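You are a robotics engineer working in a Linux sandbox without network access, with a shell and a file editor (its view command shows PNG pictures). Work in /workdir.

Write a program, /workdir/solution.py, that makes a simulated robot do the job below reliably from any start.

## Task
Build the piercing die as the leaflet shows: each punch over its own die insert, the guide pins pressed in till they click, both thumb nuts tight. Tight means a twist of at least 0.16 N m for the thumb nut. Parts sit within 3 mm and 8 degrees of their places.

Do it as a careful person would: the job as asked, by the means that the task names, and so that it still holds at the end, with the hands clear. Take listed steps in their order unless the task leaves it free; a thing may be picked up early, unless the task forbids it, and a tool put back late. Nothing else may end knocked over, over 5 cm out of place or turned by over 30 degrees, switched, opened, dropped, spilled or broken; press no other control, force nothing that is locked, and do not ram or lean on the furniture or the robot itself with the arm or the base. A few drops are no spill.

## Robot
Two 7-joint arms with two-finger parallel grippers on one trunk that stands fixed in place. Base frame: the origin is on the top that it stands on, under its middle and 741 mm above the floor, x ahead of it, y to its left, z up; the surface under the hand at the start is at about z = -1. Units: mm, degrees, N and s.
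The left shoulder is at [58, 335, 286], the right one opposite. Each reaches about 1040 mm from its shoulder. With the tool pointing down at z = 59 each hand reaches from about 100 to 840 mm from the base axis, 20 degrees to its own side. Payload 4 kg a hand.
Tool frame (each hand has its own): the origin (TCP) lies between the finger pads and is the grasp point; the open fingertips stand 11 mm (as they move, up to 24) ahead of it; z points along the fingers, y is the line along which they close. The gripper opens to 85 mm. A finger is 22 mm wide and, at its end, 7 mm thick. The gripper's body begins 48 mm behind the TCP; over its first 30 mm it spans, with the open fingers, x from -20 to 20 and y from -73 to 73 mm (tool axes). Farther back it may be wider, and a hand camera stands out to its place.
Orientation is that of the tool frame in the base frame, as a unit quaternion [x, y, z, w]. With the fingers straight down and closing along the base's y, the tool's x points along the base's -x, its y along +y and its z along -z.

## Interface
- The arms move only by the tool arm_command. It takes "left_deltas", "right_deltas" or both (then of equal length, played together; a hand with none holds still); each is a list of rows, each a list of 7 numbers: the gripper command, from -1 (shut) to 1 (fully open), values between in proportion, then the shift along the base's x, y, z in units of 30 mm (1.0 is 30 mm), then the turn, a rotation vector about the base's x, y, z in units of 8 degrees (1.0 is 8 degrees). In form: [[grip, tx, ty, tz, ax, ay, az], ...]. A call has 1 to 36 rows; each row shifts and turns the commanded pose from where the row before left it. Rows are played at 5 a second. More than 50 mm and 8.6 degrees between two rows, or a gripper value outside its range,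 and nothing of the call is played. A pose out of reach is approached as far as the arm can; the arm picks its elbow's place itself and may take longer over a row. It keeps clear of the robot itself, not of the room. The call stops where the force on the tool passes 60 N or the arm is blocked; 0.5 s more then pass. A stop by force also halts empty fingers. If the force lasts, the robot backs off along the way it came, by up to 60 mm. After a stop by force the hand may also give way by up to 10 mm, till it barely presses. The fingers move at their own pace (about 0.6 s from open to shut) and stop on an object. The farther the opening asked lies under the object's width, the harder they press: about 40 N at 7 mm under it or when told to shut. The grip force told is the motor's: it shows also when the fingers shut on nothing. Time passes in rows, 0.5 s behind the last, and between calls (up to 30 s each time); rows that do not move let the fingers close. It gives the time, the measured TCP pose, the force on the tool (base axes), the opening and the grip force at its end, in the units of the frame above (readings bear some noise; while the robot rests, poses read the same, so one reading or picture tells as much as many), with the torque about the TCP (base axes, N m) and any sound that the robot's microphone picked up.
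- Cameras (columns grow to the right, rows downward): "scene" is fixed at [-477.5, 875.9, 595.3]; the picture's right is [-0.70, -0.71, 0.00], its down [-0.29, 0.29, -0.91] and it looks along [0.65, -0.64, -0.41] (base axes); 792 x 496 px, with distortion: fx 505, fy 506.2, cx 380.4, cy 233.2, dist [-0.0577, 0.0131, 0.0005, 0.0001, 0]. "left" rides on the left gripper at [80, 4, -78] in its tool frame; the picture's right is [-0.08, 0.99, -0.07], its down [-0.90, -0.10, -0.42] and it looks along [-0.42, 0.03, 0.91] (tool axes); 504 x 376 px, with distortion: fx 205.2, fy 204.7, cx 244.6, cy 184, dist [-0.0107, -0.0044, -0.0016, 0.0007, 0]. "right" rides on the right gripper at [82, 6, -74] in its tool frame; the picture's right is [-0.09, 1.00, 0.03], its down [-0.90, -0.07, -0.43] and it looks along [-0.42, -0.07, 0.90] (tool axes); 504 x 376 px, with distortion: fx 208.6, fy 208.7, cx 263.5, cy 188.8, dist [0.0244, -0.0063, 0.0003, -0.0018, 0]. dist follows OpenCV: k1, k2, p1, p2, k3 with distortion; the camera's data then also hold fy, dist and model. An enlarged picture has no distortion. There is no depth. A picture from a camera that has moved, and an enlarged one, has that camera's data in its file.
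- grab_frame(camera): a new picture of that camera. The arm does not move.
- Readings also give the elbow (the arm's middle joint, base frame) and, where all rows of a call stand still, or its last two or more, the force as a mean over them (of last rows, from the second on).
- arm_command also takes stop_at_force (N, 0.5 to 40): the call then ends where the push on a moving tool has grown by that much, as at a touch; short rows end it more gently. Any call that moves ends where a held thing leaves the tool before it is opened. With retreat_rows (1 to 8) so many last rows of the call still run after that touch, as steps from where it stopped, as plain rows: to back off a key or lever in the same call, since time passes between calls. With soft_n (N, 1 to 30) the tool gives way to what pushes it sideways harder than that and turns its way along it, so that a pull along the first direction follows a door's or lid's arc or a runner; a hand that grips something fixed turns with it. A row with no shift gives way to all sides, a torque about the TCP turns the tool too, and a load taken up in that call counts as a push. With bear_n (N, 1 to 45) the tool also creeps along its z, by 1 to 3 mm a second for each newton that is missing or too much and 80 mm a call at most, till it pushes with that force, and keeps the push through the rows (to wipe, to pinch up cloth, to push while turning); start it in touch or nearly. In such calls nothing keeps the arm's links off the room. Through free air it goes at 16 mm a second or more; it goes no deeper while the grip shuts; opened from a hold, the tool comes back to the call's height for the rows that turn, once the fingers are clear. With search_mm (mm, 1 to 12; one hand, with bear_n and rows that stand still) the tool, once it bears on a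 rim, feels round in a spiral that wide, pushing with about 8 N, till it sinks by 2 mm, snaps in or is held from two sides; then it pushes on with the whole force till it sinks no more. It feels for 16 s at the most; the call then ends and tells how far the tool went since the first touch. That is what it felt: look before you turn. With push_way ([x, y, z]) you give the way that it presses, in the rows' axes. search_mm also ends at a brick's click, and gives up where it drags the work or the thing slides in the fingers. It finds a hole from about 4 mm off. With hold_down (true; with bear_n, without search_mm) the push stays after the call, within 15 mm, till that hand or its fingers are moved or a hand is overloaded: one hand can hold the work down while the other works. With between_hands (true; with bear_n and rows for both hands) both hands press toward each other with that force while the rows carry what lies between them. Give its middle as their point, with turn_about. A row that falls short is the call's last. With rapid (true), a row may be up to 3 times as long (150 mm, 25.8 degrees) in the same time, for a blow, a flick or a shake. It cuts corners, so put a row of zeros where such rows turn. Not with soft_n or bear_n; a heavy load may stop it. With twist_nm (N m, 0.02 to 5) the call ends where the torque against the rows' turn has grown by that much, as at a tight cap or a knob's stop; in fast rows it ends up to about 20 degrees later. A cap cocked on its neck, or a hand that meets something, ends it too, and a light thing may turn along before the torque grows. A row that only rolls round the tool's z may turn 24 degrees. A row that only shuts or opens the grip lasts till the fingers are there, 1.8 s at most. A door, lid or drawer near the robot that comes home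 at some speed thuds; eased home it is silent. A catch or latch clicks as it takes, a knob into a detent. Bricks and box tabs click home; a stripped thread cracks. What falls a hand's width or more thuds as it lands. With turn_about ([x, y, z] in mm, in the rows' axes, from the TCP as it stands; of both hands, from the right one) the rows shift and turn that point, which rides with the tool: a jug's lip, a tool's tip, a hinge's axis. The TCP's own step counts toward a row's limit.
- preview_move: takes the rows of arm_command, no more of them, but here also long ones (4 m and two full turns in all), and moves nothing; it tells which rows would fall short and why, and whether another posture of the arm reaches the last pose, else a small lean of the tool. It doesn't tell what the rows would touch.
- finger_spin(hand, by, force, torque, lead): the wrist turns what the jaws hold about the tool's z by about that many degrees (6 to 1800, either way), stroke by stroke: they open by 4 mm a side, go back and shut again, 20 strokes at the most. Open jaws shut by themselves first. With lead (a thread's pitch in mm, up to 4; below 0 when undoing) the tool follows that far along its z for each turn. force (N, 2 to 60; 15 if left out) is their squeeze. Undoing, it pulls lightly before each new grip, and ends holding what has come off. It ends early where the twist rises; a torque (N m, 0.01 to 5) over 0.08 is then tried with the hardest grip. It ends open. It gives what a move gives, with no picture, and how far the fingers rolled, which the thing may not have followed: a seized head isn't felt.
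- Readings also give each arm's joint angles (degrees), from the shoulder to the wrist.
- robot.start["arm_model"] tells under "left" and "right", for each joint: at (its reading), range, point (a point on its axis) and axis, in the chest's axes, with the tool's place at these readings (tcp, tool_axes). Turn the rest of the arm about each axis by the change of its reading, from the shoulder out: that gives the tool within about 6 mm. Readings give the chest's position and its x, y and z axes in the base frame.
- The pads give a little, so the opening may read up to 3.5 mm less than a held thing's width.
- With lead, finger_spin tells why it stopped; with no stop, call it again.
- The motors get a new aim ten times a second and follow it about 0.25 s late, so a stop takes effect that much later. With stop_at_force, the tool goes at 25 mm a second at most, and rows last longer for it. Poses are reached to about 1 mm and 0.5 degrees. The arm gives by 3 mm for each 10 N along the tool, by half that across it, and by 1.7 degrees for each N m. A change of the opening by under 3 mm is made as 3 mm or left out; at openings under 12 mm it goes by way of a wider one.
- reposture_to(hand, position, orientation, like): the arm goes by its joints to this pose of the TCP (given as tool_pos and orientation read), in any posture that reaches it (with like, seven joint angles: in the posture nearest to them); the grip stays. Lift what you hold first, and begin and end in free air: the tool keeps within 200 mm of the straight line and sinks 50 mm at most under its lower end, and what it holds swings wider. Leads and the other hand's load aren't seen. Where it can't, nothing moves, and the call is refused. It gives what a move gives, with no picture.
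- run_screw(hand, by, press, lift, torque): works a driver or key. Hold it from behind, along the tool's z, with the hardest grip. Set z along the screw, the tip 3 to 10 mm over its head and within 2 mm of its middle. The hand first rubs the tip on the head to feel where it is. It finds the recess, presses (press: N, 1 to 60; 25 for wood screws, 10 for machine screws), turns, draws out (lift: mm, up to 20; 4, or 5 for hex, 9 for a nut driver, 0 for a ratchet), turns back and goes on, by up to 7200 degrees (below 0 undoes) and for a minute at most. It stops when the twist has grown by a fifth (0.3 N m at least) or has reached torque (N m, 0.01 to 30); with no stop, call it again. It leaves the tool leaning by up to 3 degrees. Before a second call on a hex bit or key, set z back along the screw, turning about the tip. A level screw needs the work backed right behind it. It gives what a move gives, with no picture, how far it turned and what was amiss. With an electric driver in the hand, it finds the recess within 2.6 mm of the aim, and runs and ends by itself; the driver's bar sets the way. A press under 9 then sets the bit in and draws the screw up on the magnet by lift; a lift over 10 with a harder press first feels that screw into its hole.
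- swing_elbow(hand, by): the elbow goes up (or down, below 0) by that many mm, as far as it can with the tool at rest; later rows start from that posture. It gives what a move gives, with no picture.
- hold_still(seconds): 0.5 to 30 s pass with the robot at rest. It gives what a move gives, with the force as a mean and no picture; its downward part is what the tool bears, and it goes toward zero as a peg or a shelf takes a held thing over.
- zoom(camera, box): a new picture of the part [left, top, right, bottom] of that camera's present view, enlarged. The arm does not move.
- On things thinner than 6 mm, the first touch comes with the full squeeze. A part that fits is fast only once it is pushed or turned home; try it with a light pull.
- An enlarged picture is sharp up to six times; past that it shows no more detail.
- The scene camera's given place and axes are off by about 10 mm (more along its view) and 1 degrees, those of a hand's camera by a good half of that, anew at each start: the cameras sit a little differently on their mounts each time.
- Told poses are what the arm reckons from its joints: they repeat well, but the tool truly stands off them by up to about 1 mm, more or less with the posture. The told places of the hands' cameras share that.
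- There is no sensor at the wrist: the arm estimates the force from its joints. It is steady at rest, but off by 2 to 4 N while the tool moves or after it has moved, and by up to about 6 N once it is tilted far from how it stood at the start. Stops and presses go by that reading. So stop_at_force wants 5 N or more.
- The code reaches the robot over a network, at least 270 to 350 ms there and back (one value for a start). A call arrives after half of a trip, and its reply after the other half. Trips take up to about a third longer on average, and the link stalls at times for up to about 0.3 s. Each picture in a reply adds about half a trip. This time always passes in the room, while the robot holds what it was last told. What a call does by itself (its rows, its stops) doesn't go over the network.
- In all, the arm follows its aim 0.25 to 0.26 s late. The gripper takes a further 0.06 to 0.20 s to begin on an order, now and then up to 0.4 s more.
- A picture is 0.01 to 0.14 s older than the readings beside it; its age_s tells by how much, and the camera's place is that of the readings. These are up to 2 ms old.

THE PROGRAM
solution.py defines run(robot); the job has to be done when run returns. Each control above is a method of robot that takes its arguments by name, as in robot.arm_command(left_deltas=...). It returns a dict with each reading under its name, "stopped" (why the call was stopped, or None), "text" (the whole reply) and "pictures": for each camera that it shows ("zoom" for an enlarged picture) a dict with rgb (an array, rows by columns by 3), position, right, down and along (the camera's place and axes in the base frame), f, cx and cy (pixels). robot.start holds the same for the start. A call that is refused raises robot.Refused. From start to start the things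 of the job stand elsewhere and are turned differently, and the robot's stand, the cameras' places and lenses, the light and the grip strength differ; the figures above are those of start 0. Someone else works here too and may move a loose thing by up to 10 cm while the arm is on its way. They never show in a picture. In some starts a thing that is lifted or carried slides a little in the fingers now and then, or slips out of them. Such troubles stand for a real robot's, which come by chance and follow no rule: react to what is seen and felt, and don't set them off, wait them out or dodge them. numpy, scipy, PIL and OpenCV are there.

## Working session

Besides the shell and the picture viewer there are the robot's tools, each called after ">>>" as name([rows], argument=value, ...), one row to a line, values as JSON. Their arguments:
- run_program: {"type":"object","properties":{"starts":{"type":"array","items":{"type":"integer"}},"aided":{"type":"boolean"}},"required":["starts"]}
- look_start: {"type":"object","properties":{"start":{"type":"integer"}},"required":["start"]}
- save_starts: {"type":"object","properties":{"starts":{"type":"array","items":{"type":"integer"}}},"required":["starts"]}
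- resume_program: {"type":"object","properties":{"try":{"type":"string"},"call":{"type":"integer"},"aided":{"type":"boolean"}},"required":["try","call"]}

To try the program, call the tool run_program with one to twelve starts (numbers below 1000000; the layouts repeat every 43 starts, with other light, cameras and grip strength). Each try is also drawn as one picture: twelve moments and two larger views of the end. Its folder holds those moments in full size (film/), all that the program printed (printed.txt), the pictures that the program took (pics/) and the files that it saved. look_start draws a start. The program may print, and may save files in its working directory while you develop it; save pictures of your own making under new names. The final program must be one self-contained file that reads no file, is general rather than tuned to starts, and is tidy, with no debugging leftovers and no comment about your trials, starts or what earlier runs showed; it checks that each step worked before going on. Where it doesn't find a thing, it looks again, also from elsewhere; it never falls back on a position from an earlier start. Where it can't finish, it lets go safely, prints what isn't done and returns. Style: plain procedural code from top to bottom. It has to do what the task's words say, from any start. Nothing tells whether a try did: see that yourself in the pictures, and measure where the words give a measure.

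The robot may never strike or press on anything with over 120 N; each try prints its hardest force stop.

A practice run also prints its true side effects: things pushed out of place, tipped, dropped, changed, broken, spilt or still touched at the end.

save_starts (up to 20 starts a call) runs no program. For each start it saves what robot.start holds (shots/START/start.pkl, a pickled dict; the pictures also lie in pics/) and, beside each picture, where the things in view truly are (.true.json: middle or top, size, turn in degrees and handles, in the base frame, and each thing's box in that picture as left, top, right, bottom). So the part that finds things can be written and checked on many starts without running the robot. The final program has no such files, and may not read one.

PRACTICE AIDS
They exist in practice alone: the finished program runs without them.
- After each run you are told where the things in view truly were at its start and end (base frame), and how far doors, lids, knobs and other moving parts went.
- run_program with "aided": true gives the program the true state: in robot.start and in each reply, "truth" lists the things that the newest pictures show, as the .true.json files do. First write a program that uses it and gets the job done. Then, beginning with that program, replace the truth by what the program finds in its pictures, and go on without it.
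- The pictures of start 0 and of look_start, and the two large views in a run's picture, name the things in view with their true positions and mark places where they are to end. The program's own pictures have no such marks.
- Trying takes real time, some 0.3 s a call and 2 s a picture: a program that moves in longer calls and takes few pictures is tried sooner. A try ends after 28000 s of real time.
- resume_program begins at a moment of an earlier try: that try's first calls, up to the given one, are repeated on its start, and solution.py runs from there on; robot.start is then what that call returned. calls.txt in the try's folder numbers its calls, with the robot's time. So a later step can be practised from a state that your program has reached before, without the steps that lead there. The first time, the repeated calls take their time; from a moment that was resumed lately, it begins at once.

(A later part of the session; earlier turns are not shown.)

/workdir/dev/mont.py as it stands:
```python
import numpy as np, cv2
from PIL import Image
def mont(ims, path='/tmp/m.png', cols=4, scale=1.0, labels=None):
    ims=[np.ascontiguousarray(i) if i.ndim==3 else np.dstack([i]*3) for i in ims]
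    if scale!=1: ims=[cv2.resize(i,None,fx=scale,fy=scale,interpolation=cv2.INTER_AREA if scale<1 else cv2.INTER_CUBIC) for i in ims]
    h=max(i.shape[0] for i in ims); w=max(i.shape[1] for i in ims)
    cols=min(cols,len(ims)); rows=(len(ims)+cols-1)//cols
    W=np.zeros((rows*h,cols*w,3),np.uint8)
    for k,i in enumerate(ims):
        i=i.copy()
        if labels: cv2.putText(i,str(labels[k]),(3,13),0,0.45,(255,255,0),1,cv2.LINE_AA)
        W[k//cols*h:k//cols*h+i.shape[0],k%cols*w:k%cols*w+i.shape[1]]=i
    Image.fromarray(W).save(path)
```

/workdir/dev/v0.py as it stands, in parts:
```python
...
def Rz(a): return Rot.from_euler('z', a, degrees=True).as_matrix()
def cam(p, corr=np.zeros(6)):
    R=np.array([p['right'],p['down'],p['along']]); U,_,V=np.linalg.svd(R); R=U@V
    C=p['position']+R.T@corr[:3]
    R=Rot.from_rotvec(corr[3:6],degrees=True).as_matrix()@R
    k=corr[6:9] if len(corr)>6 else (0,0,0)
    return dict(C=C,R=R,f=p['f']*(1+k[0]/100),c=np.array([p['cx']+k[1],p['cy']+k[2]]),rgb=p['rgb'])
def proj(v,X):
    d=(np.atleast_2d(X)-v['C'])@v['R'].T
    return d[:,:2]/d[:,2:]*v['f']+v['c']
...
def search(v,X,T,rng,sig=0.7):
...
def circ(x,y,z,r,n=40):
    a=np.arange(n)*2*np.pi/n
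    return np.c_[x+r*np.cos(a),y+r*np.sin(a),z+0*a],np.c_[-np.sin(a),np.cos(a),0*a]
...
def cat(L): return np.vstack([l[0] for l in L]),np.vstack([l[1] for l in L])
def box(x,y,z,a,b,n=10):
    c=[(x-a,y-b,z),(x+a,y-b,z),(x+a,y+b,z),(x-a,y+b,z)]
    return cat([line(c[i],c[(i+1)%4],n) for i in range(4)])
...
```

>>> run_program(starts=[0,1,2,3,9,11,12,14,15,18,19,7], aided=true)

```text
start 0: the program ran to its end; ended at 200 s after 192 calls; force stops 0; side effects: none; picture: runs/005_start0/film.png
truly, at the start (base frame, mm): die shoe middle [287.0, 269.0, 54.0], turned -136.0 degrees; small round die insert middle [178.0, 593.0, 22.0], turned -71.0 degrees; small round piercing punch middle [117.0, 425.0, 25.0], turned -39.0 degrees; square die insert middle [307.0, 451.0, 22.0], turned -19.0 degrees; square piercing punch middle [250.0, 468.0, 37.0], turned -82.0 degrees; large round die insert middle [253.0, 527.0, 22.0], turned 126.0 degrees; large round piercing punch middle [229.0, 418.0, 25.0], turned 126.0 degrees; pillar spacer middle [106.0, 620.0, 7.0], turned -87.0 degrees; urethane spring middle [227.0, 667.0, 23.0], turned -71.0 degrees; pillar spacer middle [218.0, 548.0, 19.0], turned -80.0 degrees; urethane spring middle [395.0, 669.0, 23.0], turned 13.0 degrees; stripper plate middle [325.0, -131.0, 23.0], turned -78.0 degrees; punch holder plate middle [395.0, -128.0, 24.0], turned 100.0 degrees; backing plate middle [485.0, -119.0, 23.0], turned 76.0 degrees; guide pin middle [462.0, 504.0, 18.0], turned -132.0 degrees; thumb nut middle [254.0, -211.0, 18.0], turned -50.0 degrees
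truly, at the end (base frame, mm): die shoe middle [287.0, 269.0, 54.0], turned -136.0 degrees; small round die insert middle [178.0, 593.0, 22.0], turned -71.0 degrees; small round piercing punch middle [117.0, 425.0, 25.0], turned -39.0 degrees; square die insert middle [307.0, 451.0, 22.0], turned -19.0 degrees; square piercing punch middle [250.0, 468.0, 37.0], turned -82.0 degrees; large round die insert middle [253.0, 527.0, 22.0], turned 126.0 degrees; large round piercing punch middle [229.0, 418.0, 25.0], turned 126.0 degrees; pillar spacer middle [106.0, 620.0, 7.0], turned -87.0 degrees; urethane spring middle [227.0, 667.0, 23.0], turned -71.0 degrees; pillar collar middle [74.0, -52.0, 5.0], turned 81.0 degrees; pillar spacer middle [218.0, 548.0, 19.0], turned -80.0 degrees; urethane spring middle [395.0, 669.0, 23.0], turned 13.0 degrees; pillar collar middle [85.0, -203.0, 5.0], turned 13.0 degrees; stripper plate middle [325.0, -131.0, 23.0], turned -78.0 degrees; punch holder plate middle [395.0, -128.0, 24.0], turned 100.0 degrees; backing plate middle [485.0, -119.0, 23.0], turned 76.0 degrees
repost left [-49.   6.   0.  86.   0.  87.   1.] [-45.4, 6.4, 3.6, 86.3, -0.3, 87.4, 0.8] None 7.9
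repost right [-49.   6.   0.  86.  -0.  87.   1.] [-44.7, 6.3, 4.4, 86.3, -0.5, 87.4, 1.1] None 7.7
[-42.9, 6.6, 6.3, 86.0, -0.6, 87.9, 1.2] []
[-53.1, 7.4, -5.6, 84.9, 0.9, 88.8, -0.4] []

start 1: the program ran to its end; ended at 187 s after 192 calls; force stops 0; side effects: none; picture: runs/005_start1/film.png
truly, at the start (base frame, mm): die shoe middle [276.0, -94.0, 49.0], turned 98.0 degrees; small round die insert middle [174.0, 268.0, 5.0], turned 30.0 degrees; small round piercing punch middle [151.0, 152.0, 21.0], turned -4.0 degrees; square die insert middle [260.0, 265.0, 17.0], turned 100.0 degrees; square piercing punch middle [312.0, 192.0, 33.0], turned -88.0 degrees; large round die insert middle [307.0, 296.0, 17.0], turned 66.0 degrees; large round piercing punch middle [302.0, 142.0, 21.0], turned -178.0 degrees; pillar spacer middle [189.0, 364.0, 14.0], turned -68.0 degrees; urethane spring middle [467.0, 183.0, 19.0], turned -44.0 degrees; pillar collar middle [218.0, -281.0, 1.0], turned 171.0 degrees; pillar spacer middle [254.0, 150.0, 8.0], turned 180.0 degrees; urethane spring middle [553.0, 232.0, 7.0], turned -80.0 degrees; pillar collar middle [275.0, -393.0, 13.0], turned -150.0 degrees; stripper plate middle [452.0, -443.0, 18.0], turned 82.0 degrees; punch holder plate middle [533.0, -437.0, 19.0], turned -108.0 degrees; backing plate middle [361.0, -431.0, 18.0], turned 81.0 degrees
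truly, at the end (base frame, mm): die shoe middle [276.0, -94.0, 49.0], turned 98.0 degrees; small round die insert middle [174.0, 268.0, 5.0], turned 30.0 degrees; small round piercing punch middle [151.0, 152.0, 21.0], turned -4.0 degrees; square die insert middle [260.0, 265.0, 17.0], turned 100.0 degrees; square piercing punch middle [312.0, 192.0, 33.0], turned -88.0 degrees; large round die insert middle [307.0, 296.0, 17.0], turned 66.0 degrees; large round piercing punch middle [302.0, 142.0, 21.0], turned -178.0 degrees; pillar spacer middle [189.0, 364.0, 14.0], turned -68.0 degrees; urethane spring middle [467.0, 183.0, 19.0], turned -44.0 degrees; pillar collar middle [218.0, -281.0, 1.0], turned 171.0 degrees; pillar spacer middle [254.0, 150.0, 8.0], turned 180.0 degrees; urethane spring middle [553.0, 232.0, 7.0], turned -80.0 degrees; pillar collar middle [275.0, -393.0, 13.0], turned -150.0 degrees; stripper plate middle [452.0, -443.0, 18.0], turned 82.0 degrees; punch holder plate middle [533.0, -437.0, 19.0], turned -108.0 degrees; backing plate middle [361.0, -431.0, 18.0], turned 81.0 degrees
repost left [-49.   6.   0.  86.   0.  87.   1.] [-45.8, 6.4, 3.3, 86.3, -0.5, 87.4, 1.0] None 8.3
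repost right [-49.   6.   0.  86.   0.  87.   1.] [-45.2, 6.5, 4.1, 86.1, -0.6, 87.6, 1.4] None 8.0
[-51.1, 6.6, -3.4, 85.8, 0.6, 87.7, -0.2] []
[-55.7, 6.7, -8.3, 86.1, 0.9, 87.5, -0.4] []

start 2: the program ran to its end; ended at 197 s after 192 calls; force stops 0; side effects: none; picture: runs/005_start2/film.png
truly, at the start (base frame, mm): die shoe middle [356.0, 162.0, 49.0], turned -91.0 degrees; small round die insert middle [182.0, 631.0, 5.0], turned -91.0 degrees; small round piercing punch middle [188.0, 453.0, 21.0], turned 89.0 degrees; square die insert middle [443.0, 644.0, 17.0], turned -130.0 degrees; square piercing punch middle [258.0, 506.0, 33.0], turned -171.0 degrees; large round die insert middle [220.0, -96.0, 17.0], turned -115.0 degrees; large round piercing punch middle [353.0, 391.0, 4.0], turned -171.0 degrees; pillar spacer middle [500.0, 545.0, 14.0], turned 29.0 degrees; urethane spring middle [249.0, 584.0, 19.0], turned -143.0 degrees; pillar collar middle [116.0, -202.0, 1.0], turned -46.0 degrees; pillar spacer middle [362.0, 525.0, 14.0], turned 130.0 degrees; urethane spring middle [237.0, 630.0, 19.0], turned -69.0 degrees; pillar collar middle [72.0, -53.0, 1.0], turned 113.0 degrees; stripper plate middle [477.0, -138.0, 18.0], turned 94.0 degrees; punch holder plate middle [291.0, -128.0, 19.0], turned -113.0 degrees; backing plate middle [394.0, -145.0, 18.0], turned -85.0 degrees
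truly, at the end (base frame, mm): die shoe middle [356.0, 162.0, 49.0], turned -91.0 degrees; small round die insert middle [182.0, 631.0, 5.0], turned -91.0 degrees; small round piercing punch middle [188.0, 453.0, 21.0], turned 89.0 degrees; square die insert middle [443.0, 644.0, 17.0], turned -130.0 degrees; square piercing punch middle [258.0, 506.0, 33.0], turned -171.0 degrees; large round die insert middle [220.0, -96.0, 17.0], turned -115.0 degrees; large round piercing punch middle [353.0, 391.0, 4.0], turned -171.0 degrees; pillar spacer middle [500.0, 545.0, 14.0], turned 29.0 degrees; urethane spring middle [249.0, 584.0, 19.0], turned -143.0 degrees; pillar collar middle [116.0, -202.0, 1.0], turned -46.0 degrees; pillar spacer middle [362.0, 525.0, 14.0], turned 130.0 degrees; urethane spring middle [237.0, 630.0, 19.0], turned -69.0 degrees; pillar collar middle [72.0, -53.0, 1.0], turned 113.0 degrees; stripper plate middle [477.0, -138.0, 18.0], turned 94.0 degrees; punch holder plate middle [291.0, -128.0, 19.0], turned -113.0 degrees; backing plate middle [394.0, -145.0, 18.0], turned -85.0 degrees
repost left [-49.   6.   0.  86.  -0.  87.   1.] [-45.4, 6.5, 3.7, 86.2, -0.4, 87.5, 1.1] None 8.4
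repost right [-49.   6.   0.  86.  -0.  87.   1.] [-46.6, 6.4, 2.4, 86.2, -0.4, 87.5, 1.1] None 7.7
[-60.3, 7.5, -13.9, 85.5, 1.9, 87.7, -1.5] []
[-56.8, 7.1, -9.1, 85.6, 0.9, 87.6, -0.3] []

start 3: the program ran to its end; ended at 190 s after 192 calls; force stops 0; side effects: none; picture: runs/005_start3/film.png
truly, at the start (base frame, mm): die shoe middle [269.0, -54.0, 48.0], turned 170.0 degrees; small round piercing punch middle [128.0, 186.0, 19.0], turned -114.0 degrees; square die insert middle [257.0, 327.0, 16.0], turned -106.0 degrees; square piercing punch middle [244.0, 183.0, 19.0], turned 14.0 degrees; large round die insert middle [233.0, -311.0, 16.0], turned 55.0 degrees; large round piercing punch middle [361.0, 214.0, 31.0], turned 0.0 degrees; pillar spacer middle [359.0, 349.0, 13.0], turned 128.0 degrees; urethane spring middle [189.0, 340.0, 17.0], turned -166.0 degrees; pillar collar middle [94.0, -258.0, -1.0], turned 163.0 degrees; pillar spacer middle [172.0, 179.0, 6.0], turned 112.0 degrees; urethane spring middle [443.0, 335.0, 17.0], turned -82.0 degrees; pillar collar middle [201.0, -402.0, -1.0], turned -14.0 degrees; stripper plate middle [319.0, -365.0, 17.0], turned 102.0 degrees; punch holder plate middle [471.0, -413.0, 18.0], turned 77.0 degrees; backing plate middle [414.0, -371.0, 17.0], turned 84.0 degrees; guide pin middle [295.0, 389.0, 12.0], turned -147.0 degrees
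truly, at the end (base frame, mm): die shoe middle [269.0, -54.0, 48.0], turned 170.0 degrees; small round die insert middle [142.0, 293.0, 4.0], turned 174.0 degrees; small round piercing punch middle [128.0, 186.0, 19.0], turned -114.0 degrees; square die insert middle [257.0, 327.0, 16.0], turned -106.0 degrees; square piercing punch middle [244.0, 183.0, 19.0], turned 14.0 degrees; large round die insert middle [233.0, -311.0, 16.0], turned 55.0 degrees; large round piercing punch middle [361.0, 214.0, 31.0], turned 0.0 degrees; pillar spacer middle [359.0, 349.0, 13.0], turned 128.0 degrees; urethane spring middle [189.0, 340.0, 17.0], turned -166.0 degrees; pillar collar middle [94.0, -258.0, -1.0], turned 163.0 degrees; pillar spacer middle [172.0, 179.0, 6.0], turned 112.0 degrees; urethane spring middle [443.0, 335.0, 17.0], turned -82.0 degrees; pillar collar middle [201.0, -402.0, -1.0], turned -14.0 degrees; stripper plate middle [319.0, -365.0, 17.0], turned 102.0 degrees; punch holder plate middle [471.0, -413.0, 18.0], turned 77.0 degrees; backing plate middle [414.0, -371.0, 17.0], turned 84.0 degrees
repost left [-49.   6.   0.  86.  -0.  87.   1.] [-51.3, 6.4, -2.9, 86.3, 0.2, 87.2, 0.5] None 8.6
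repost right [-49.   6.   0.  86.  -0.  87.   1.] [-44.8, 6.3, 4.6, 86.3, -0.8, 87.4, 1.3] None 7.8
[-52.1, 6.5, -4.2, 86.2, 0.8, 87.2, -0.2] []
[-53.1, 6.9, -5.5, 85.8, 1.0, 87.7, -0.5] []

start 9: the program ran to its end; ended at 202 s after 192 calls; force stops 0; side effects: none; picture: runs/005_start9/film.png
truly, at the start (base frame, mm): die shoe middle [377.0, 58.0, 46.0], turned 0.0 degrees; small round die insert middle [326.0, 365.0, 14.0], turned 43.0 degrees; small round piercing punch middle [251.0, 380.0, 29.0], turned -166.0 degrees; square die insert middle [303.0, 433.0, 14.0], turned 140.0 degrees; square piercing punch middle [383.0, 308.0, 29.0], turned 136.0 degrees; large round die insert middle [405.0, 183.0, 2.0], turned 71.0 degrees; large round piercing punch middle [317.0, 192.0, 17.0], turned 140.0 degrees; pillar spacer middle [228.0, 446.0, -1.0], turned -117.0 degrees; urethane spring middle [451.0, 293.0, 15.0], turned 1.0 degrees; pillar spacer middle [176.0, 270.0, -1.0], turned 7.0 degrees; urethane spring middle [356.0, 422.0, 15.0], turned -128.0 degrees; pillar collar middle [211.0, -218.0, -3.0], turned 71.0 degrees; stripper plate middle [428.0, -364.0, 15.0], turned -97.0 degrees; punch holder plate middle [335.0, -360.0, 16.0], turned 82.0 degrees; backing plate middle [260.0, -391.0, 15.0], turned -91.0 degrees; guide pin middle [433.0, 424.0, 10.0], turned -106.0 degrees
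truly, at the end (base frame, mm): die shoe middle [377.0, 58.0, 46.0], turned 0.0 degrees; square die insert middle [303.0, 433.0, 14.0], turned 140.0 degrees; square piercing punch middle [383.0, 308.0, 29.0], turned 136.0 degrees; large round die insert middle [405.0, 183.0, 2.0], turned 71.0 degrees; large round piercing punch middle [317.0, 192.0, 17.0], turned 140.0 degrees; urethane spring middle [451.0, 293.0, 15.0], turned 1.0 degrees; pillar collar middle [76.0, -209.0, -3.0], turned 71.0 degrees; pillar collar middle [211.0, -218.0, -3.0], turned 71.0 degrees; stripper plate middle [428.0, -364.0, 15.0], turned -97.0 degrees; punch holder plate middle [335.0, -360.0, 16.0], turned 82.0 degrees; backing plate middle [260.0, -391.0, 15.0], turned -91.0 degrees; guide pin middle [433.0, 424.0, 10.0], turned -106.0 degrees; thumb nut middle [154.0, -365.0, 10.0], turned -150.0 degrees; guide pin middle [547.0, 332.0, 10.0], turned -170.0 degrees; thumb nut middle [181.0, -281.0, 10.0], turned -117.0 degrees; orange t-shirt middle [309.0, 670.0, 32.0], its own corners (two of the hem, then the upper outer ends) [[199.0, 680.0, -2.0], [327.0, 680.0, -8.0], [203.0, 576.0, 1.0], [238.0, 745.0, -8.0]], the middle of its top edge [425.0, 638.0, -4.0], 13% lying open
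repost left [-49.   6.   0.  86.  -0.  87.   1.] [-45.7, 6.2, 3.1, 86.5, -0.1, 87.2, 1.0] None 8.3
repost right [-49.   6.   0.  86.   0.  87.   1.] [-43.9, 6.4, 5.5, 86.4, -0.6, 87.4, 1.5] None 7.8
[-64.8, 7.4, -19.0, 85.8, 2.1, 87.3, -2.2] []
[-61.1, 7.1, -14.8, 85.6, 2.0, 87.7, -0.9] []

start 11: the program ran to its end; ended at 198 s after 192 calls; force stops 0; side effects: none; picture: runs/005_start11/film.png
truly, at the start (base frame, mm): die shoe middle [310.0, -82.0, 50.0], turned -85.0 degrees; small round die insert middle [218.0, 239.0, 18.0], turned -93.0 degrees; square die insert middle [324.0, 101.0, 6.0], turned 146.0 degrees; square piercing punch middle [304.0, 217.0, 33.0], turned -61.0 degrees; large round die insert middle [390.0, 268.0, 18.0], turned -42.0 degrees; large round piercing punch middle [395.0, 164.0, 33.0], turned 25.0 degrees; pillar spacer middle [305.0, 301.0, 15.0], turned -91.0 degrees; urethane spring middle [433.0, 244.0, 19.0], turned -83.0 degrees; pillar spacer middle [197.0, 344.0, 3.0], turned 126.0 degrees; urethane spring middle [544.0, 157.0, 19.0], turned 114.0 degrees; stripper plate middle [467.0, -400.0, 19.0], turned -86.0 degrees; punch holder plate middle [342.0, -461.0, 20.0], turned -72.0 degrees; backing plate middle [400.0, -436.0, 19.0], turned 107.0 degrees; guide pin middle [538.0, 273.0, 13.0], turned -140.0 degrees; thumb nut middle [208.0, -481.0, 5.0], turned -159.0 degrees; guide pin middle [484.0, 325.0, 13.0], turned -72.0 degrees
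truly, at the end (base frame, mm): die shoe middle [310.0, -82.0, 50.0], turned -85.0 degrees; small round die insert middle [218.0, 239.0, 18.0], turned -93.0 degrees; square die insert middle [324.0, 101.0, 6.0], turned 146.0 degrees; square piercing punch middle [304.0, 217.0, 33.0], turned -61.0 degrees; large round die insert middle [390.0, 268.0, 18.0], turned -42.0 degrees; large round piercing punch middle [395.0, 164.0, 33.0], turned 25.0 degrees; pillar spacer middle [305.0, 301.0, 15.0], turned -91.0 degrees; urethane spring middle [433.0, 244.0, 19.0], turned -83.0 degrees; pillar collar middle [177.0, -337.0, 1.0], turned 95.0 degrees; pillar spacer middle [197.0, 344.0, 3.0], turned 126.0 degrees; urethane spring middle [544.0, 157.0, 19.0], turned 114.0 degrees; pillar collar middle [186.0, -290.0, 1.0], turned 59.0 degrees; stripper plate middle [467.0, -400.0, 19.0], turned -86.0 degrees; punch holder plate middle [342.0, -461.0, 20.0], turned -72.0 degrees; backing plate middle [400.0, -436.0, 19.0], turned 107.0 degrees; thumb nut middle [208.0, -481.0, 5.0], turned -159.0 degrees
repost left [-49.   6.   0.  86.   0.  87.   1.] [-49.7, 6.7, -1.5, 85.9, 0.4, 87.7, 0.1] None 8.6
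repost right [-49.   6.   0.  86.  -0.  87.   1.] [-43.6, 6.2, 5.6, 86.4, -0.4, 87.3, 1.1] None 8.1
[-56.0, 6.5, -9.3, 86.3, 1.3, 87.0, -1.6] []
[-62.3, 7.1, -15.4, 85.8, 1.6, 87.5, -0.8] []

start 12: the program ran to its end; ended at 207 s after 192 calls; force stops 0; side effects: none; picture: runs/005_start12/film.png
truly, at the start (base frame, mm): die shoe middle [299.0, -169.0, 47.0], turned -157.0 degrees; small round die insert middle [206.0, 316.0, 3.0], turned 102.0 degrees; small round piercing punch middle [235.0, 113.0, 18.0], turned 152.0 degrees; square die insert middle [301.0, 333.0, 15.0], turned 16.0 degrees; square piercing punch middle [322.0, 131.0, 30.0], turned -1.0 degrees; large round die insert middle [188.0, -426.0, 15.0], turned -142.0 degrees; large round piercing punch middle [379.0, 95.0, 18.0], turned -32.0 degrees; pillar spacer middle [196.0, 197.0, 0.0], turned 111.0 degrees; urethane spring middle [171.0, -358.0, 16.0], turned 3.0 degrees; pillar spacer middle [471.0, 319.0, 12.0], turned 167.0 degrees; urethane spring middle [494.0, 231.0, 16.0], turned 122.0 degrees; pillar collar middle [313.0, 236.0, 10.0], turned 117.0 degrees; stripper plate middle [413.0, -477.0, 16.0], turned 61.0 degrees; punch holder plate middle [320.0, -462.0, 17.0], turned 74.0 degrees; backing plate middle [245.0, -436.0, 16.0], turned -104.0 degrees; guide pin middle [559.0, 305.0, 11.0], turned 156.0 degrees
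truly, at the end (base frame, mm): die shoe middle [299.0, -169.0, 47.0], turned -157.0 degrees; small round die insert middle [206.0, 316.0, 3.0], turned 102.0 degrees; small round piercing punch middle [235.0, 113.0, 18.0], turned 152.0 degrees; square die insert middle [301.0, 333.0, 15.0], turned 16.0 degrees; square piercing punch middle [322.0, 131.0, 30.0], turned -1.0 degrees; large round die insert middle [188.0, -426.0, 15.0], turned -142.0 degrees; large round piercing punch middle [379.0, 95.0, 18.0], turned -32.0 degrees; pillar spacer middle [196.0, 197.0, 0.0], turned 111.0 degrees; urethane spring middle [171.0, -358.0, 16.0], turned 3.0 degrees; pillar collar middle [62.0, -416.0, -2.0], turned -179.0 degrees; pillar spacer middle [471.0, 319.0, 12.0], turned 167.0 degrees; urethane spring middle [494.0, 231.0, 16.0], turned 122.0 degrees; pillar collar middle [313.0, 236.0, 10.0], turned 117.0 degrees; stripper plate middle [413.0, -477.0, 16.0], turned 61.0 degrees; punch holder plate middle [320.0, -462.0, 17.0], turned 74.0 degrees; backing plate middle [245.0, -436.0, 16.0], turned -104.0 degrees
repost left [-49.   6.   0.  86.  -0.  87.   1.] [-46.9, 6.5, 2.0, 86.1, -0.4, 87.5, 0.8] None 8.6
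repost right [-49.   6.   0.  86.   0.  87.   1.] [-51.5, 6.4, -3.2, 86.2, 0.2, 87.2, 0.1] None 8.4
[-50.1, 6.8, -2.1, 85.6, 0.4, 87.9, 0.0] []
[-103.9, 33.2, -96.7, 84.6, 33.4, 98.1, -36.5] []

start 14: the program ran to its end; ended at 188 s after 192 calls; force stops 0; side effects: none; picture: runs/005_start14/film.png
truly, at the start (base frame, mm): die shoe middle [372.0, -85.0, 49.0], turned -165.0 degrees; small round die insert middle [218.0, 228.0, 5.0], turned 169.0 degrees; small round piercing punch middle [226.0, 395.0, 20.0], turned 149.0 degrees; square die insert middle [341.0, 289.0, 17.0], turned -149.0 degrees; square piercing punch middle [438.0, 301.0, 32.0], turned -91.0 degrees; large round die insert middle [338.0, 138.0, 5.0], turned 18.0 degrees; large round piercing punch middle [373.0, 268.0, 32.0], turned -84.0 degrees; pillar spacer middle [228.0, 273.0, 2.0], turned -61.0 degrees; urethane spring middle [512.0, 125.0, 6.0], turned 161.0 degrees; pillar collar middle [49.0, -231.0, 0.0], turned -150.0 degrees; pillar spacer middle [499.0, 304.0, 14.0], turned -55.0 degrees; urethane spring middle [310.0, 391.0, 18.0], turned 173.0 degrees; stripper plate middle [263.0, -417.0, 18.0], turned 81.0 degrees; punch holder plate middle [415.0, -443.0, 19.0], turned 74.0 degrees; backing plate middle [349.0, -435.0, 18.0], turned -107.0 degrees; guide pin middle [573.0, 308.0, 13.0], turned -97.0 degrees
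truly, at the end (base frame, mm): die shoe middle [372.0, -85.0, 49.0], turned -165.0 degrees; small round die insert middle [218.0, 228.0, 5.0], turned 169.0 degrees; small round piercing punch middle [226.0, 395.0, 20.0], turned 149.0 degrees; square die insert middle [341.0, 289.0, 17.0], turned -149.0 degrees; square piercing punch middle [438.0, 301.0, 32.0], turned -91.0 degrees; large round die insert middle [338.0, 138.0, 5.0], turned 18.0 degrees; large round piercing punch middle [373.0, 268.0, 32.0], turned -84.0 degrees; pillar spacer middle [228.0, 273.0, 2.0], turned -61.0 degrees; urethane spring middle [512.0, 125.0, 6.0], turned 161.0 degrees; pillar collar middle [49.0, -231.0, 0.0], turned -150.0 degrees; pillar spacer middle [499.0, 304.0, 14.0], turned -55.0 degrees; urethane spring middle [310.0, 391.0, 18.0], turned 173.0 degrees; pillar collar middle [155.0, -449.0, 12.0], turned 129.0 degrees; stripper plate middle [263.0, -417.0, 18.0], turned 81.0 degrees; punch holder plate middle [415.0, -443.0, 19.0], turned 74.0 degrees; backing plate middle [349.0, -435.0, 18.0], turned -107.0 degrees
repost left [-49.   6.   0.  86.   0.  87.   1.] [-44.1, 6.3, 5.1, 86.5, -0.5, 87.3, 1.4] None 8.8
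repost right [-49.   6.   0.  86.  -0.  87.   1.] [-45.8, 6.3, 3.2, 86.3, -0.4, 87.3, 1.1] None 8.0
[-62.4, 7.0, -16.3, 85.8, 2.0, 87.6, -1.7] []
[-69.0, 8.0, -24.0, 85.3, 3.4, 87.7, -3.1] []

start 15: the program ran to its end; ended at 204 s after 192 calls; force stops 0; side effects: none; picture: runs/005_start15/film.png
truly, at the start (base frame, mm): die shoe middle [340.0, -196.0, 50.0], turned -13.0 degrees; small round die insert middle [174.0, 191.0, 6.0], turned 91.0 degrees; small round piercing punch middle [362.0, 98.0, 34.0], turned 25.0 degrees; square die insert middle [260.0, 204.0, 18.0], turned -109.0 degrees; square piercing punch middle [223.0, 174.0, 34.0], turned 163.0 degrees; large round die insert middle [324.0, -581.0, 18.0], turned 50.0 degrees; large round piercing punch middle [285.0, 14.0, 5.0], turned 26.0 degrees; pillar spacer middle [486.0, 165.0, 15.0], turned 150.0 degrees; urethane spring middle [244.0, 43.0, 20.0], turned -167.0 degrees; pillar spacer middle [316.0, 147.0, 15.0], turned -152.0 degrees; urethane spring middle [526.0, 75.0, 20.0], turned -17.0 degrees; pillar collar middle [240.0, -437.0, 1.0], turned -132.0 degrees; stripper plate middle [394.0, -547.0, 19.0], turned 93.0 degrees; punch holder plate middle [524.0, -502.0, 20.0], turned 93.0 degrees; backing plate middle [460.0, -526.0, 19.0], turned 96.0 degrees; guide pin middle [481.0, 221.0, 14.0], turned -135.0 degrees
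truly, at the end (base frame, mm): die shoe middle [340.0, -196.0, 50.0], turned -13.0 degrees; small round die insert middle [174.0, 191.0, 6.0], turned 91.0 degrees; small round piercing punch middle [362.0, 98.0, 34.0], turned 25.0 degrees; square die insert middle [260.0, 204.0, 18.0], turned -109.0 degrees; square piercing punch middle [223.0, 174.0, 34.0], turned 163.0 degrees; large round die insert middle [324.0, -581.0, 18.0], turned 50.0 degrees; large round piercing punch middle [285.0, 14.0, 5.0], turned 26.0 degrees; pillar spacer middle [486.0, 165.0, 15.0], turned 150.0 degrees; urethane spring middle [244.0, 43.0, 20.0], turned -167.0 degrees; pillar collar middle [130.0, -474.0, 1.0], turned -110.0 degrees; pillar spacer middle [316.0, 147.0, 15.0], turned -152.0 degrees; urethane spring middle [526.0, 75.0, 20.0], turned -17.0 degrees; pillar collar middle [240.0, -437.0, 1.0], turned -132.0 degrees; stripper plate middle [394.0, -547.0, 19.0], turned 93.0 degrees; punch holder plate middle [524.0, -502.0, 20.0], turned 93.0 degrees; backing plate middle [460.0, -526.0, 19.0], turned 96.0 degrees
repost left [-49.   6.   0.  86.   0.  87.   1.] [-47.4, 6.5, 1.6, 86.1, -0.3, 87.6, 0.8] None 8.3
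repost right [-49.   6.   0.  86.  -0.  87.   1.] [-47.3, 6.6, 1.6, 86.0, -0.3, 87.6, 0.7] None 8.5
[-55.6, 6.9, -8.1, 85.8, 0.9, 87.6, -0.8] []
[-79.0, 8.8, -36.3, 85.1, 5.2, 87.7, -5.3] []

start 18: the program ran to its end; ended at 207 s after 192 calls; force stops 0; side effects: none; picture: runs/005_start18/film.png
truly, at the start (base frame, mm): die shoe middle [242.0, 82.0, 52.0], turned 160.0 degrees; small round die insert middle [156.0, 349.0, 20.0], turned 81.0 degrees; small round piercing punch middle [175.0, 405.0, 36.0], turned 15.0 degrees; square die insert middle [277.0, 250.0, 8.0], turned 179.0 degrees; square piercing punch middle [217.0, 410.0, 36.0], turned 60.0 degrees; large round die insert middle [340.0, 397.0, 20.0], turned 30.0 degrees; large round piercing punch middle [346.0, 324.0, 36.0], turned -92.0 degrees; pillar spacer middle [194.0, 253.0, 9.0], turned -43.0 degrees; urethane spring middle [427.0, 524.0, 22.0], turned -159.0 degrees; pillar collar middle [174.0, -267.0, 4.0], turned 157.0 degrees; pillar spacer middle [89.0, 421.0, 5.0], turned 30.0 degrees; urethane spring middle [472.0, 332.0, 22.0], turned -60.0 degrees; stripper plate middle [478.0, -307.0, 21.0], turned -82.0 degrees; punch holder plate middle [405.0, -295.0, 22.0], turned 96.0 degrees; backing plate middle [334.0, -326.0, 21.0], turned -92.0 degrees; guide pin middle [396.0, 476.0, 16.0], turned 27.0 degrees
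truly, at the end (base frame, mm): die shoe middle [242.0, 82.0, 52.0], turned 160.0 degrees; small round die insert middle [156.0, 349.0, 20.0], turned 81.0 degrees; small round piercing punch middle [175.0, 405.0, 36.0], turned 15.0 degrees; square die insert middle [277.0, 250.0, 8.0], turned 179.0 degrees; square piercing punch middle [217.0, 410.0, 36.0], turned 60.0 degrees; large round die insert middle [340.0, 397.0, 20.0], turned 30.0 degrees; large round piercing punch middle [346.0, 324.0, 36.0], turned -92.0 degrees; pillar spacer middle [194.0, 253.0, 9.0], turned -43.0 degrees; urethane spring middle [427.0, 524.0, 22.0], turned -159.0 degrees; pillar collar middle [174.0, -267.0, 4.0], turned 157.0 degrees; pillar spacer middle [89.0, 421.0, 5.0], turned 30.0 degrees; urethane spring middle [472.0, 332.0, 22.0], turned -60.0 degrees; pillar collar middle [110.0, -163.0, 4.0], turned 12.0 degrees; stripper plate middle [478.0, -307.0, 21.0], turned -82.0 degrees; punch holder plate middle [405.0, -295.0, 22.0], turned 96.0 degrees; backing plate middle [334.0, -326.0, 21.0], turned -92.0 degrees
repost left [-49.   6.   0.  86.   0.  87.   1.] [-46.5, 6.5, 2.3, 86.1, -0.3, 87.5, 0.9] None 8.1
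repost right [-49.   6.   0.  86.   0.  87.   1.] [-47.0, 6.4, 1.9, 86.2, -0.3, 87.4, 0.8] None 7.8
[-43.7, 6.2, 5.9, 86.5, -0.8, 87.3, 1.7] []
[-47.0, 6.1, 1.4, 86.6, 0.1, 87.1, 0.9] []

start 19: the program ran to its end; ended at 187 s after 192 calls; force stops 0; side effects: none; picture: runs/005_start19/film.png
truly, at the start (base frame, mm): die shoe middle [368.0, 222.0, 51.0], turned 146.0 degrees; small round die insert middle [229.0, 608.0, 19.0], turned 49.0 degrees; small round piercing punch middle [298.0, 463.0, 34.0], turned 48.0 degrees; square die insert middle [234.0, 529.0, 19.0], turned -23.0 degrees; square piercing punch middle [226.0, 434.0, 34.0], turned -83.0 degrees; large round die insert middle [206.0, -95.0, 19.0], turned -120.0 degrees; large round piercing punch middle [350.0, 538.0, 34.0], turned -93.0 degrees; pillar spacer middle [171.0, 582.0, 4.0], turned 132.0 degrees; urethane spring middle [550.0, 424.0, 13.0], turned 132.0 degrees; pillar collar middle [132.0, -7.0, 2.0], turned 41.0 degrees; pillar spacer middle [287.0, 512.0, 16.0], turned 104.0 degrees; urethane spring middle [478.0, 432.0, 20.0], turned -172.0 degrees; stripper plate middle [276.0, -164.0, 20.0], turned 85.0 degrees; punch holder plate middle [454.0, -160.0, 21.0], turned 103.0 degrees; backing plate middle [351.0, -173.0, 20.0], turned -93.0 degrees; guide pin middle [495.0, 539.0, 15.0], turned -49.0 degrees
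truly, at the end (base frame, mm): die shoe middle [368.0, 222.0, 51.0], turned 146.0 degrees; small round die insert middle [229.0, 608.0, 19.0], turned 49.0 degrees; small round piercing punch middle [298.0, 463.0, 34.0], turned 48.0 degrees; square die insert middle [234.0, 529.0, 19.0], turned -23.0 degrees; square piercing punch middle [226.0, 434.0, 34.0], turned -83.0 degrees; large round die insert middle [206.0, -95.0, 19.0], turned -120.0 degrees; large round piercing punch middle [350.0, 538.0, 34.0], turned -93.0 degrees; pillar spacer middle [171.0, 582.0, 4.0], turned 132.0 degrees; urethane spring middle [550.0, 424.0, 13.0], turned 132.0 degrees; pillar collar middle [132.0, -7.0, 2.0], turned 41.0 degrees; pillar spacer middle [287.0, 512.0, 16.0], turned 104.0 degrees; urethane spring middle [478.0, 432.0, 20.0], turned -172.0 degrees; pillar collar middle [104.0, -248.0, 2.0], turned 169.0 degrees; stripper plate middle [276.0, -164.0, 20.0], turned 85.0 degrees; punch holder plate middle [454.0, -160.0, 21.0], turned 103.0 degrees; backing plate middle [351.0, -173.0, 20.0], turned -93.0 degrees
repost left [-49.   6.   0.  86.  -0.  87.   1.] [-44.7, 6.5, 4.4, 86.1, -0.5, 87.6, 1.2] None 8.0
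repost right [-49.   6.   0.  86.  -0.  87.   1.] [-46.6, 6.4, 2.5, 86.2, -0.5, 87.4, 1.3] None 7.7
[-63.0, 7.4, -16.6, 85.7, 1.9, 87.3, -1.3] []
[-59.6, 7.1, -13.1, 85.7, 1.5, 87.6, -1.1] []

start 7: the program ran to its end; ended at 188 s after 192 calls; force stops 0; side effects: none; picture: runs/005_start7/film.png
truly, at the start (base frame, mm): die shoe middle [271.0, 142.0, 51.0], turned -153.0 degrees; small round die insert middle [108.0, 420.0, 7.0], turned 36.0 degrees; small round piercing punch middle [149.0, 656.0, 34.0], turned 23.0 degrees; square die insert middle [244.0, 558.0, 19.0], turned 101.0 degrees; square piercing punch middle [256.0, 480.0, 34.0], turned 169.0 degrees; large round die insert middle [303.0, 417.0, 7.0], turned 59.0 degrees; large round piercing punch middle [290.0, 568.0, 34.0], turned -102.0 degrees; pillar spacer middle [153.0, 607.0, 16.0], turned 162.0 degrees; urethane spring middle [188.0, 672.0, 20.0], turned 108.0 degrees; pillar collar middle [244.0, -36.0, 14.0], turned 29.0 degrees; pillar spacer middle [102.0, 561.0, 4.0], turned -3.0 degrees; urethane spring middle [427.0, 707.0, 20.0], turned -66.0 degrees; pillar collar middle [90.0, -7.0, 2.0], turned 41.0 degrees; stripper plate middle [392.0, -106.0, 20.0], turned -93.0 degrees; punch holder plate middle [491.0, -77.0, 21.0], turned 98.0 degrees; backing plate middle [330.0, -126.0, 20.0], turned -89.0 degrees
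truly, at the end (base frame, mm): die shoe middle [271.0, 142.0, 51.0], turned -153.0 degrees; small round die insert middle [108.0, 420.0, 7.0], turned 36.0 degrees; small round piercing punch middle [149.0, 656.0, 34.0], turned 23.0 degrees; square die insert middle [244.0, 558.0, 19.0], turned 101.0 degrees; square piercing punch middle [256.0, 480.0, 34.0], turned 169.0 degrees; large round die insert middle [303.0, 417.0, 7.0], turned 59.0 degrees; large round piercing punch middle [290.0, 568.0, 34.0], turned -102.0 degrees; pillar spacer middle [153.0, 607.0, 16.0], turned 162.0 degrees; urethane spring middle [188.0, 672.0, 20.0], turned 108.0 degrees; pillar collar middle [244.0, -36.0, 14.0], turned 29.0 degrees; pillar spacer middle [102.0, 561.0, 4.0], turned -3.0 degrees; urethane spring middle [427.0, 707.0, 20.0], turned -66.0 degrees; pillar collar middle [90.0, -7.0, 2.0], turned 41.0 degrees; stripper plate middle [392.0, -106.0, 20.0], turned -93.0 degrees; punch holder plate middle [491.0, -77.0, 21.0], turned 98.0 degrees; backing plate middle [330.0, -126.0, 20.0], turned -89.0 degrees
repost left [-49.   6.   0.  86.  -0.  87.   1.] [-51.4, 6.5, -3.2, 86.1, 0.3, 87.4, 0.3] None 6.2
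repost right [-49.   6.   0.  86.  -0.  87.   1.] [-44.0, 6.2, 5.4, 86.5, -0.6, 87.1, 1.5] None 7.6
[-45.9, 6.5, 3.1, 86.4, -0.4, 87.2, 0.9] []
[-51.4, 6.3, -3.7, 86.6, 0.6, 86.8, -0.3] []
```

```bash
cd /workdir; ls -la --time-style=full-iso runs/005*/log.pkl solution.py
```

```text
-rw-r--r-- 1 agent agent 78999735 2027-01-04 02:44:21.916474075 +0000 runs/005_start0/log.pkl
-rw-r--r-- 1 agent agent 79002675 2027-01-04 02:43:26.668471745 +0000 runs/005_start1/log.pkl
-rw-r--r-- 1 agent agent 78998102 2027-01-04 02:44:16.532473848 +0000 runs/005_start11/log.pkl
-rw-r--r-- 1 agent agent 78999974 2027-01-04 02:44:06.724473434 +0000 runs/005_start12/log.pkl
-rw-r--r-- 1 agent agent 78999926 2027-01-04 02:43:51.025966754 +0000 runs/005_start14/log.pkl
-rw-r--r-- 1 agent agent 78999999 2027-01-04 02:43:45.096472522 +0000 runs/005_start15/log.pkl
-rw-r--r-- 1 agent agent 79000032 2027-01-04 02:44:08.364473503 +0000 runs/005_start18/log.pkl
-rw-r--r-- 1 agent agent 78999873 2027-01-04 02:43:30.868471922 +0000 runs/005_start19/log.pkl
-rw-r--r-- 1 agent agent 79000450 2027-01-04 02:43:35.840472131 +0000 runs/005_start2/log.pkl
-rw-r--r-- 1 agent agent 78999711 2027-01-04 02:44:20.808474028 +0000 runs/005_start3/log.pkl
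-rw-r--r-- 1 agent agent 79000386 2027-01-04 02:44:11.760473646 +0000 runs/005_start7/log.pkl
-rw-r--r-- 1 agent agent 78999526 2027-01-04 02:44:01.276473204 +0000 runs/005_start9/log.pkl
-rw-r--r-- 1 agent agent     5580 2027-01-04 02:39:53.583328112 +0000 solution.py
```

```bash
cd /workdir/dev; cat > cal3.py <<'EOF'
from v0 import *
import glob,sys
np.set_printoptions(precision=2,suppress=True,linewidth=150)
def shoe():
    return cat([box(0,0,0,110,60,25),circ(-39.1,0,0,11.45),box(0,0,0,12.52,12.52),circ(40.05,0,0,15.45),circ(-39.1,-42,0,4.4,24),circ(39.1,-42,0,4.4,24)])
def T(q,X,o,R): return X@(Rot.from_rotvec(q[3:6],degrees=True).as_matrix()@R).T+o+q[:3]
X,Tn=shoe(); OUT={}
def cm(p,c=np.zeros(7)): return cam(p,np.r_[c,-.5,-.5])
for s in [0, 1, 2, 3, 9, 11, 12, 14, 15, 18, 19, 7]:
    L=pickle.load(open(f'../runs/005_start{s}/log.pkl','rb'))
    tr={(t['name'],tuple(t['centre'])):t for e in L for t in e['truth']}
    sh=[t for t in tr.values() if t['name']=='die shoe'][0]; o=np.array(sh['centre'])+[0,0,-55+22]; R=Rz(sh['yaw'])
    OUT[s,'truth']=list(tr.values())
    for h in ('left','right'):
        obs=[]
        for k in range(3):
            es=[e for e in L if e['tag']==f'{h} cal {k}']
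            vs=[cm(e['pic']) for e in es]; q=np.zeros(6)
            for it,rng in enumerate([14,10,8,6,4,3,3,2]):
                M=[search(v,T(q,X,o,R),Tn@R.T,rng) for v in vs[:1 if it<5 else 2]]
                def res(q): return np.concatenate([((proj(v,T(q,X,o,R))-m[0])*m[1]).sum(1)[m[2]] for v,m in zip(vs,M)]+[q[3:]*(10 if it<4 else .1)])
                q=least_squares(res,q,loss='cauchy',f_scale=rng/6).x
            for e,m in zip(es,M): obs.append((e,m,k))
        def res(z): return np.concatenate([((proj(cm(e['pic'],z[6:]),T(z[:6],X,o,R))-m[0])*m[1]).sum(1)[m[2]]*250/e['pic']['f'] for e,m,k in obs]+[z[6:]*0.02,z[2:3]*10])
        z=least_squares(res,np.zeros(13),loss='soft_l1',f_scale=.3)
        print(s,h,z.x[:6],z.x[6:],np.median(abs(z.fun)).round(3))
        OUT[s,h]=(z.x,o,R)
pickle.dump(OUT,open('cal3.pkl','wb'))
EOF
python3 cal3.py
cat > mos.py <<'EOF'
from v0 import *
import sys
OUT=pickle.load(open('cal3.pkl','rb'))
def views(s,key):
    L=pickle.load(open(f'../runs/005_start{s}/log.pkl','rb'))
    return [dict(cam(e['pic'],np.r_[OUT[s,e['hand']][0][6:],-.5,-.5]),e=e) for e in L if key in e['tag']]
def mosaic(s,o,R,w,h,sc,vs=None):
    xs,ys=np.meshgrid(np.arange(-w,w,1/sc),-np.arange(-h,h,1/sc))
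    X=o+xs.reshape(-1,1)*R[:,0]+ys.reshape(-1,1)*R[:,1]
    out=np.zeros((*xs.shape,3),np.uint8); best=np.full(xs.shape,1e9)
    for v in vs or views(s,'survey'):
        u=proj(v,X).astype(np.float32).reshape(*xs.shape,2)
        d=np.linalg.norm(X-v['C'],axis=1).reshape(xs.shape)+(300 if v['e']['box'][1]>200 else 0)
        ok=(u[...,0]>0)&(u[...,0]<503)&(u[...,1]>0)&(u[...,1]<375)&(d<best)&(((X-v['C'])@v['R'][2])>0).reshape(xs.shape)
        out[ok]=cv2.remap(v['rgb'],u,None,cv2.INTER_LINEAR)[ok]; best[ok]=d[ok]
    return out
if __name__=='__main__':
    ss=[int(a) for a in sys.argv[1:]]
    mont([mosaic(s,np.array([340,OUT[s,'left'][1][1],OUT[s,'left'][1][2]-10]),Rz(-90),620,340,0.8) for s in ss],cols=2,labels=ss)
EOF
python3 mos.py 0 1 2 3 11 12
```

```text
0 left [-0.97 -0.49 -0.    0.19  0.2   4.07] [-2.24 -3.59 -2.38 -0.57 -2.01  3.58 -0.2 ] 0.121
0 right [-0.74 -0.46 -0.    0.11  0.16  6.07] [ -9.08   1.84 -11.65   0.06  -2.27   6.1   -0.05] 0.156
1 left [-0.22  0.03  0.   -0.03  0.04 15.52] [-33.79  -5.31  -2.55   1.01  -6.71  13.71   0.06] 0.091
1 right [ 0.16  0.15  0.   -0.04 -0.23 -5.17] [11.28 -0.74 14.04  0.22  2.26 -5.09  0.18] 0.082
2 left [ 0.73  0.33  0.   -0.04  0.19  1.87] [-3.15 -6.48  2.15  0.11 -0.19  1.05  0.13] 0.087
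2 right [ 0.35  0.04 -0.   -0.03  0.31 13.48] [-21.44   6.48   2.18   0.21  -5.33  11.61   0.22] 0.089
3 left [-0.31 -0.53  0.    0.05 -0.18  1.91] [ -5.03  -2.93 -19.51   0.3   -0.63   1.48   0.19] 0.096
3 right [ -0.13  -0.53  -0.    -0.14  -0.2  -13.41] [ 17.64   3.21  16.27  -0.1    5.92 -12.34   0.15] 0.105
9 left [ 0.28 -0.44  0.   -0.23 -0.12  4.41] [-5.27  0.95  9.19 -0.14 -1.15  4.21 -0.43] 0.071
9 right [ 0.37 -0.15  0.   -0.25 -0.13 12.36] [-17.92  -2.58  -5.84  -0.63  -5.34  11.11   0.02] 0.093
11 left [ -0.18   0.41   0.    -0.     0.19 -22.32] [ 31.89   4.51   3.56  -1.96  10.93 -18.79   0.01] 0.087
11 right [-0.38  1.27  0.    0.14  0.16 -3.35] [ 4.    1.74 10.15  0.41  1.41 -3.23 -0.02] 0.083
12 left [-0.56  0.01 -0.    0.16  0.02  8.35] [-8.59 -2.26  6.98 -0.12 -3.26  7.68  0.12] 0.132
12 right [ 0.39  0.59 -0.    0.19 -0.02  4.35] [-4.43  2.68 -5.73  0.38 -2.07  4.39 -0.08] 0.084
14 left [ 0.53 -0.43  0.    0.12 -0.16  4.28] [-12.67   4.61   3.12  -0.36  -1.41   3.02   0.03] 0.086
14 right [-0.12 -0.48 -0.   -0.04 -0.16 11.16] [-16.36   3.95  -7.03  -0.71  -5.13   9.75   0.23] 0.083
15 left [ 0.17 -0.42  0.   -0.15 -0.01  7.77] [-14.35   9.15  -1.68  -0.93  -2.7    6.73  -0.04] 0.09
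15 right [  2.01  -1.1    0.    -0.33  -0.3  -26.97] [ 29.76  14.03  11.26  -1.59   9.62 -25.9   -0.08] 0.103
18 left [ 0.55 -0.57  0.   -0.01 -0.07  1.54] [-2.49 -6.43  6.18  0.2  -0.63  0.69 -0.01] 0.08
18 right [-0.06 -0.54  0.   -0.06 -0.14 -5.7 ] [ 9.65  2.83  2.25 -0.19  2.24 -5.89 -0.1 ] 0.096
19 left [ 0.5   0.03 -0.    0.12 -0.14  4.84] [-10.58   2.85  -6.37  -0.24  -2.21   4.26  -0.2 ] 0.087
19 right [ 0.62 -0.15  0.    0.14 -0.23 -2.8 ] [ 5.15  0.65 -2.06  0.31  1.01 -3.29  0.09] 0.087
7 left [ 0.91  0.13 -0.    0.24 -0.13  7.82] [ -5.79   5.11 -15.02   0.25  -2.88   8.15  -0.16] 0.083
7 right [ 0.57  0.26  0.    0.07 -0.11  3.54] [ -3.83   2.03 -10.34  -0.6   -1.48   3.21  -0.17] 0.086
```

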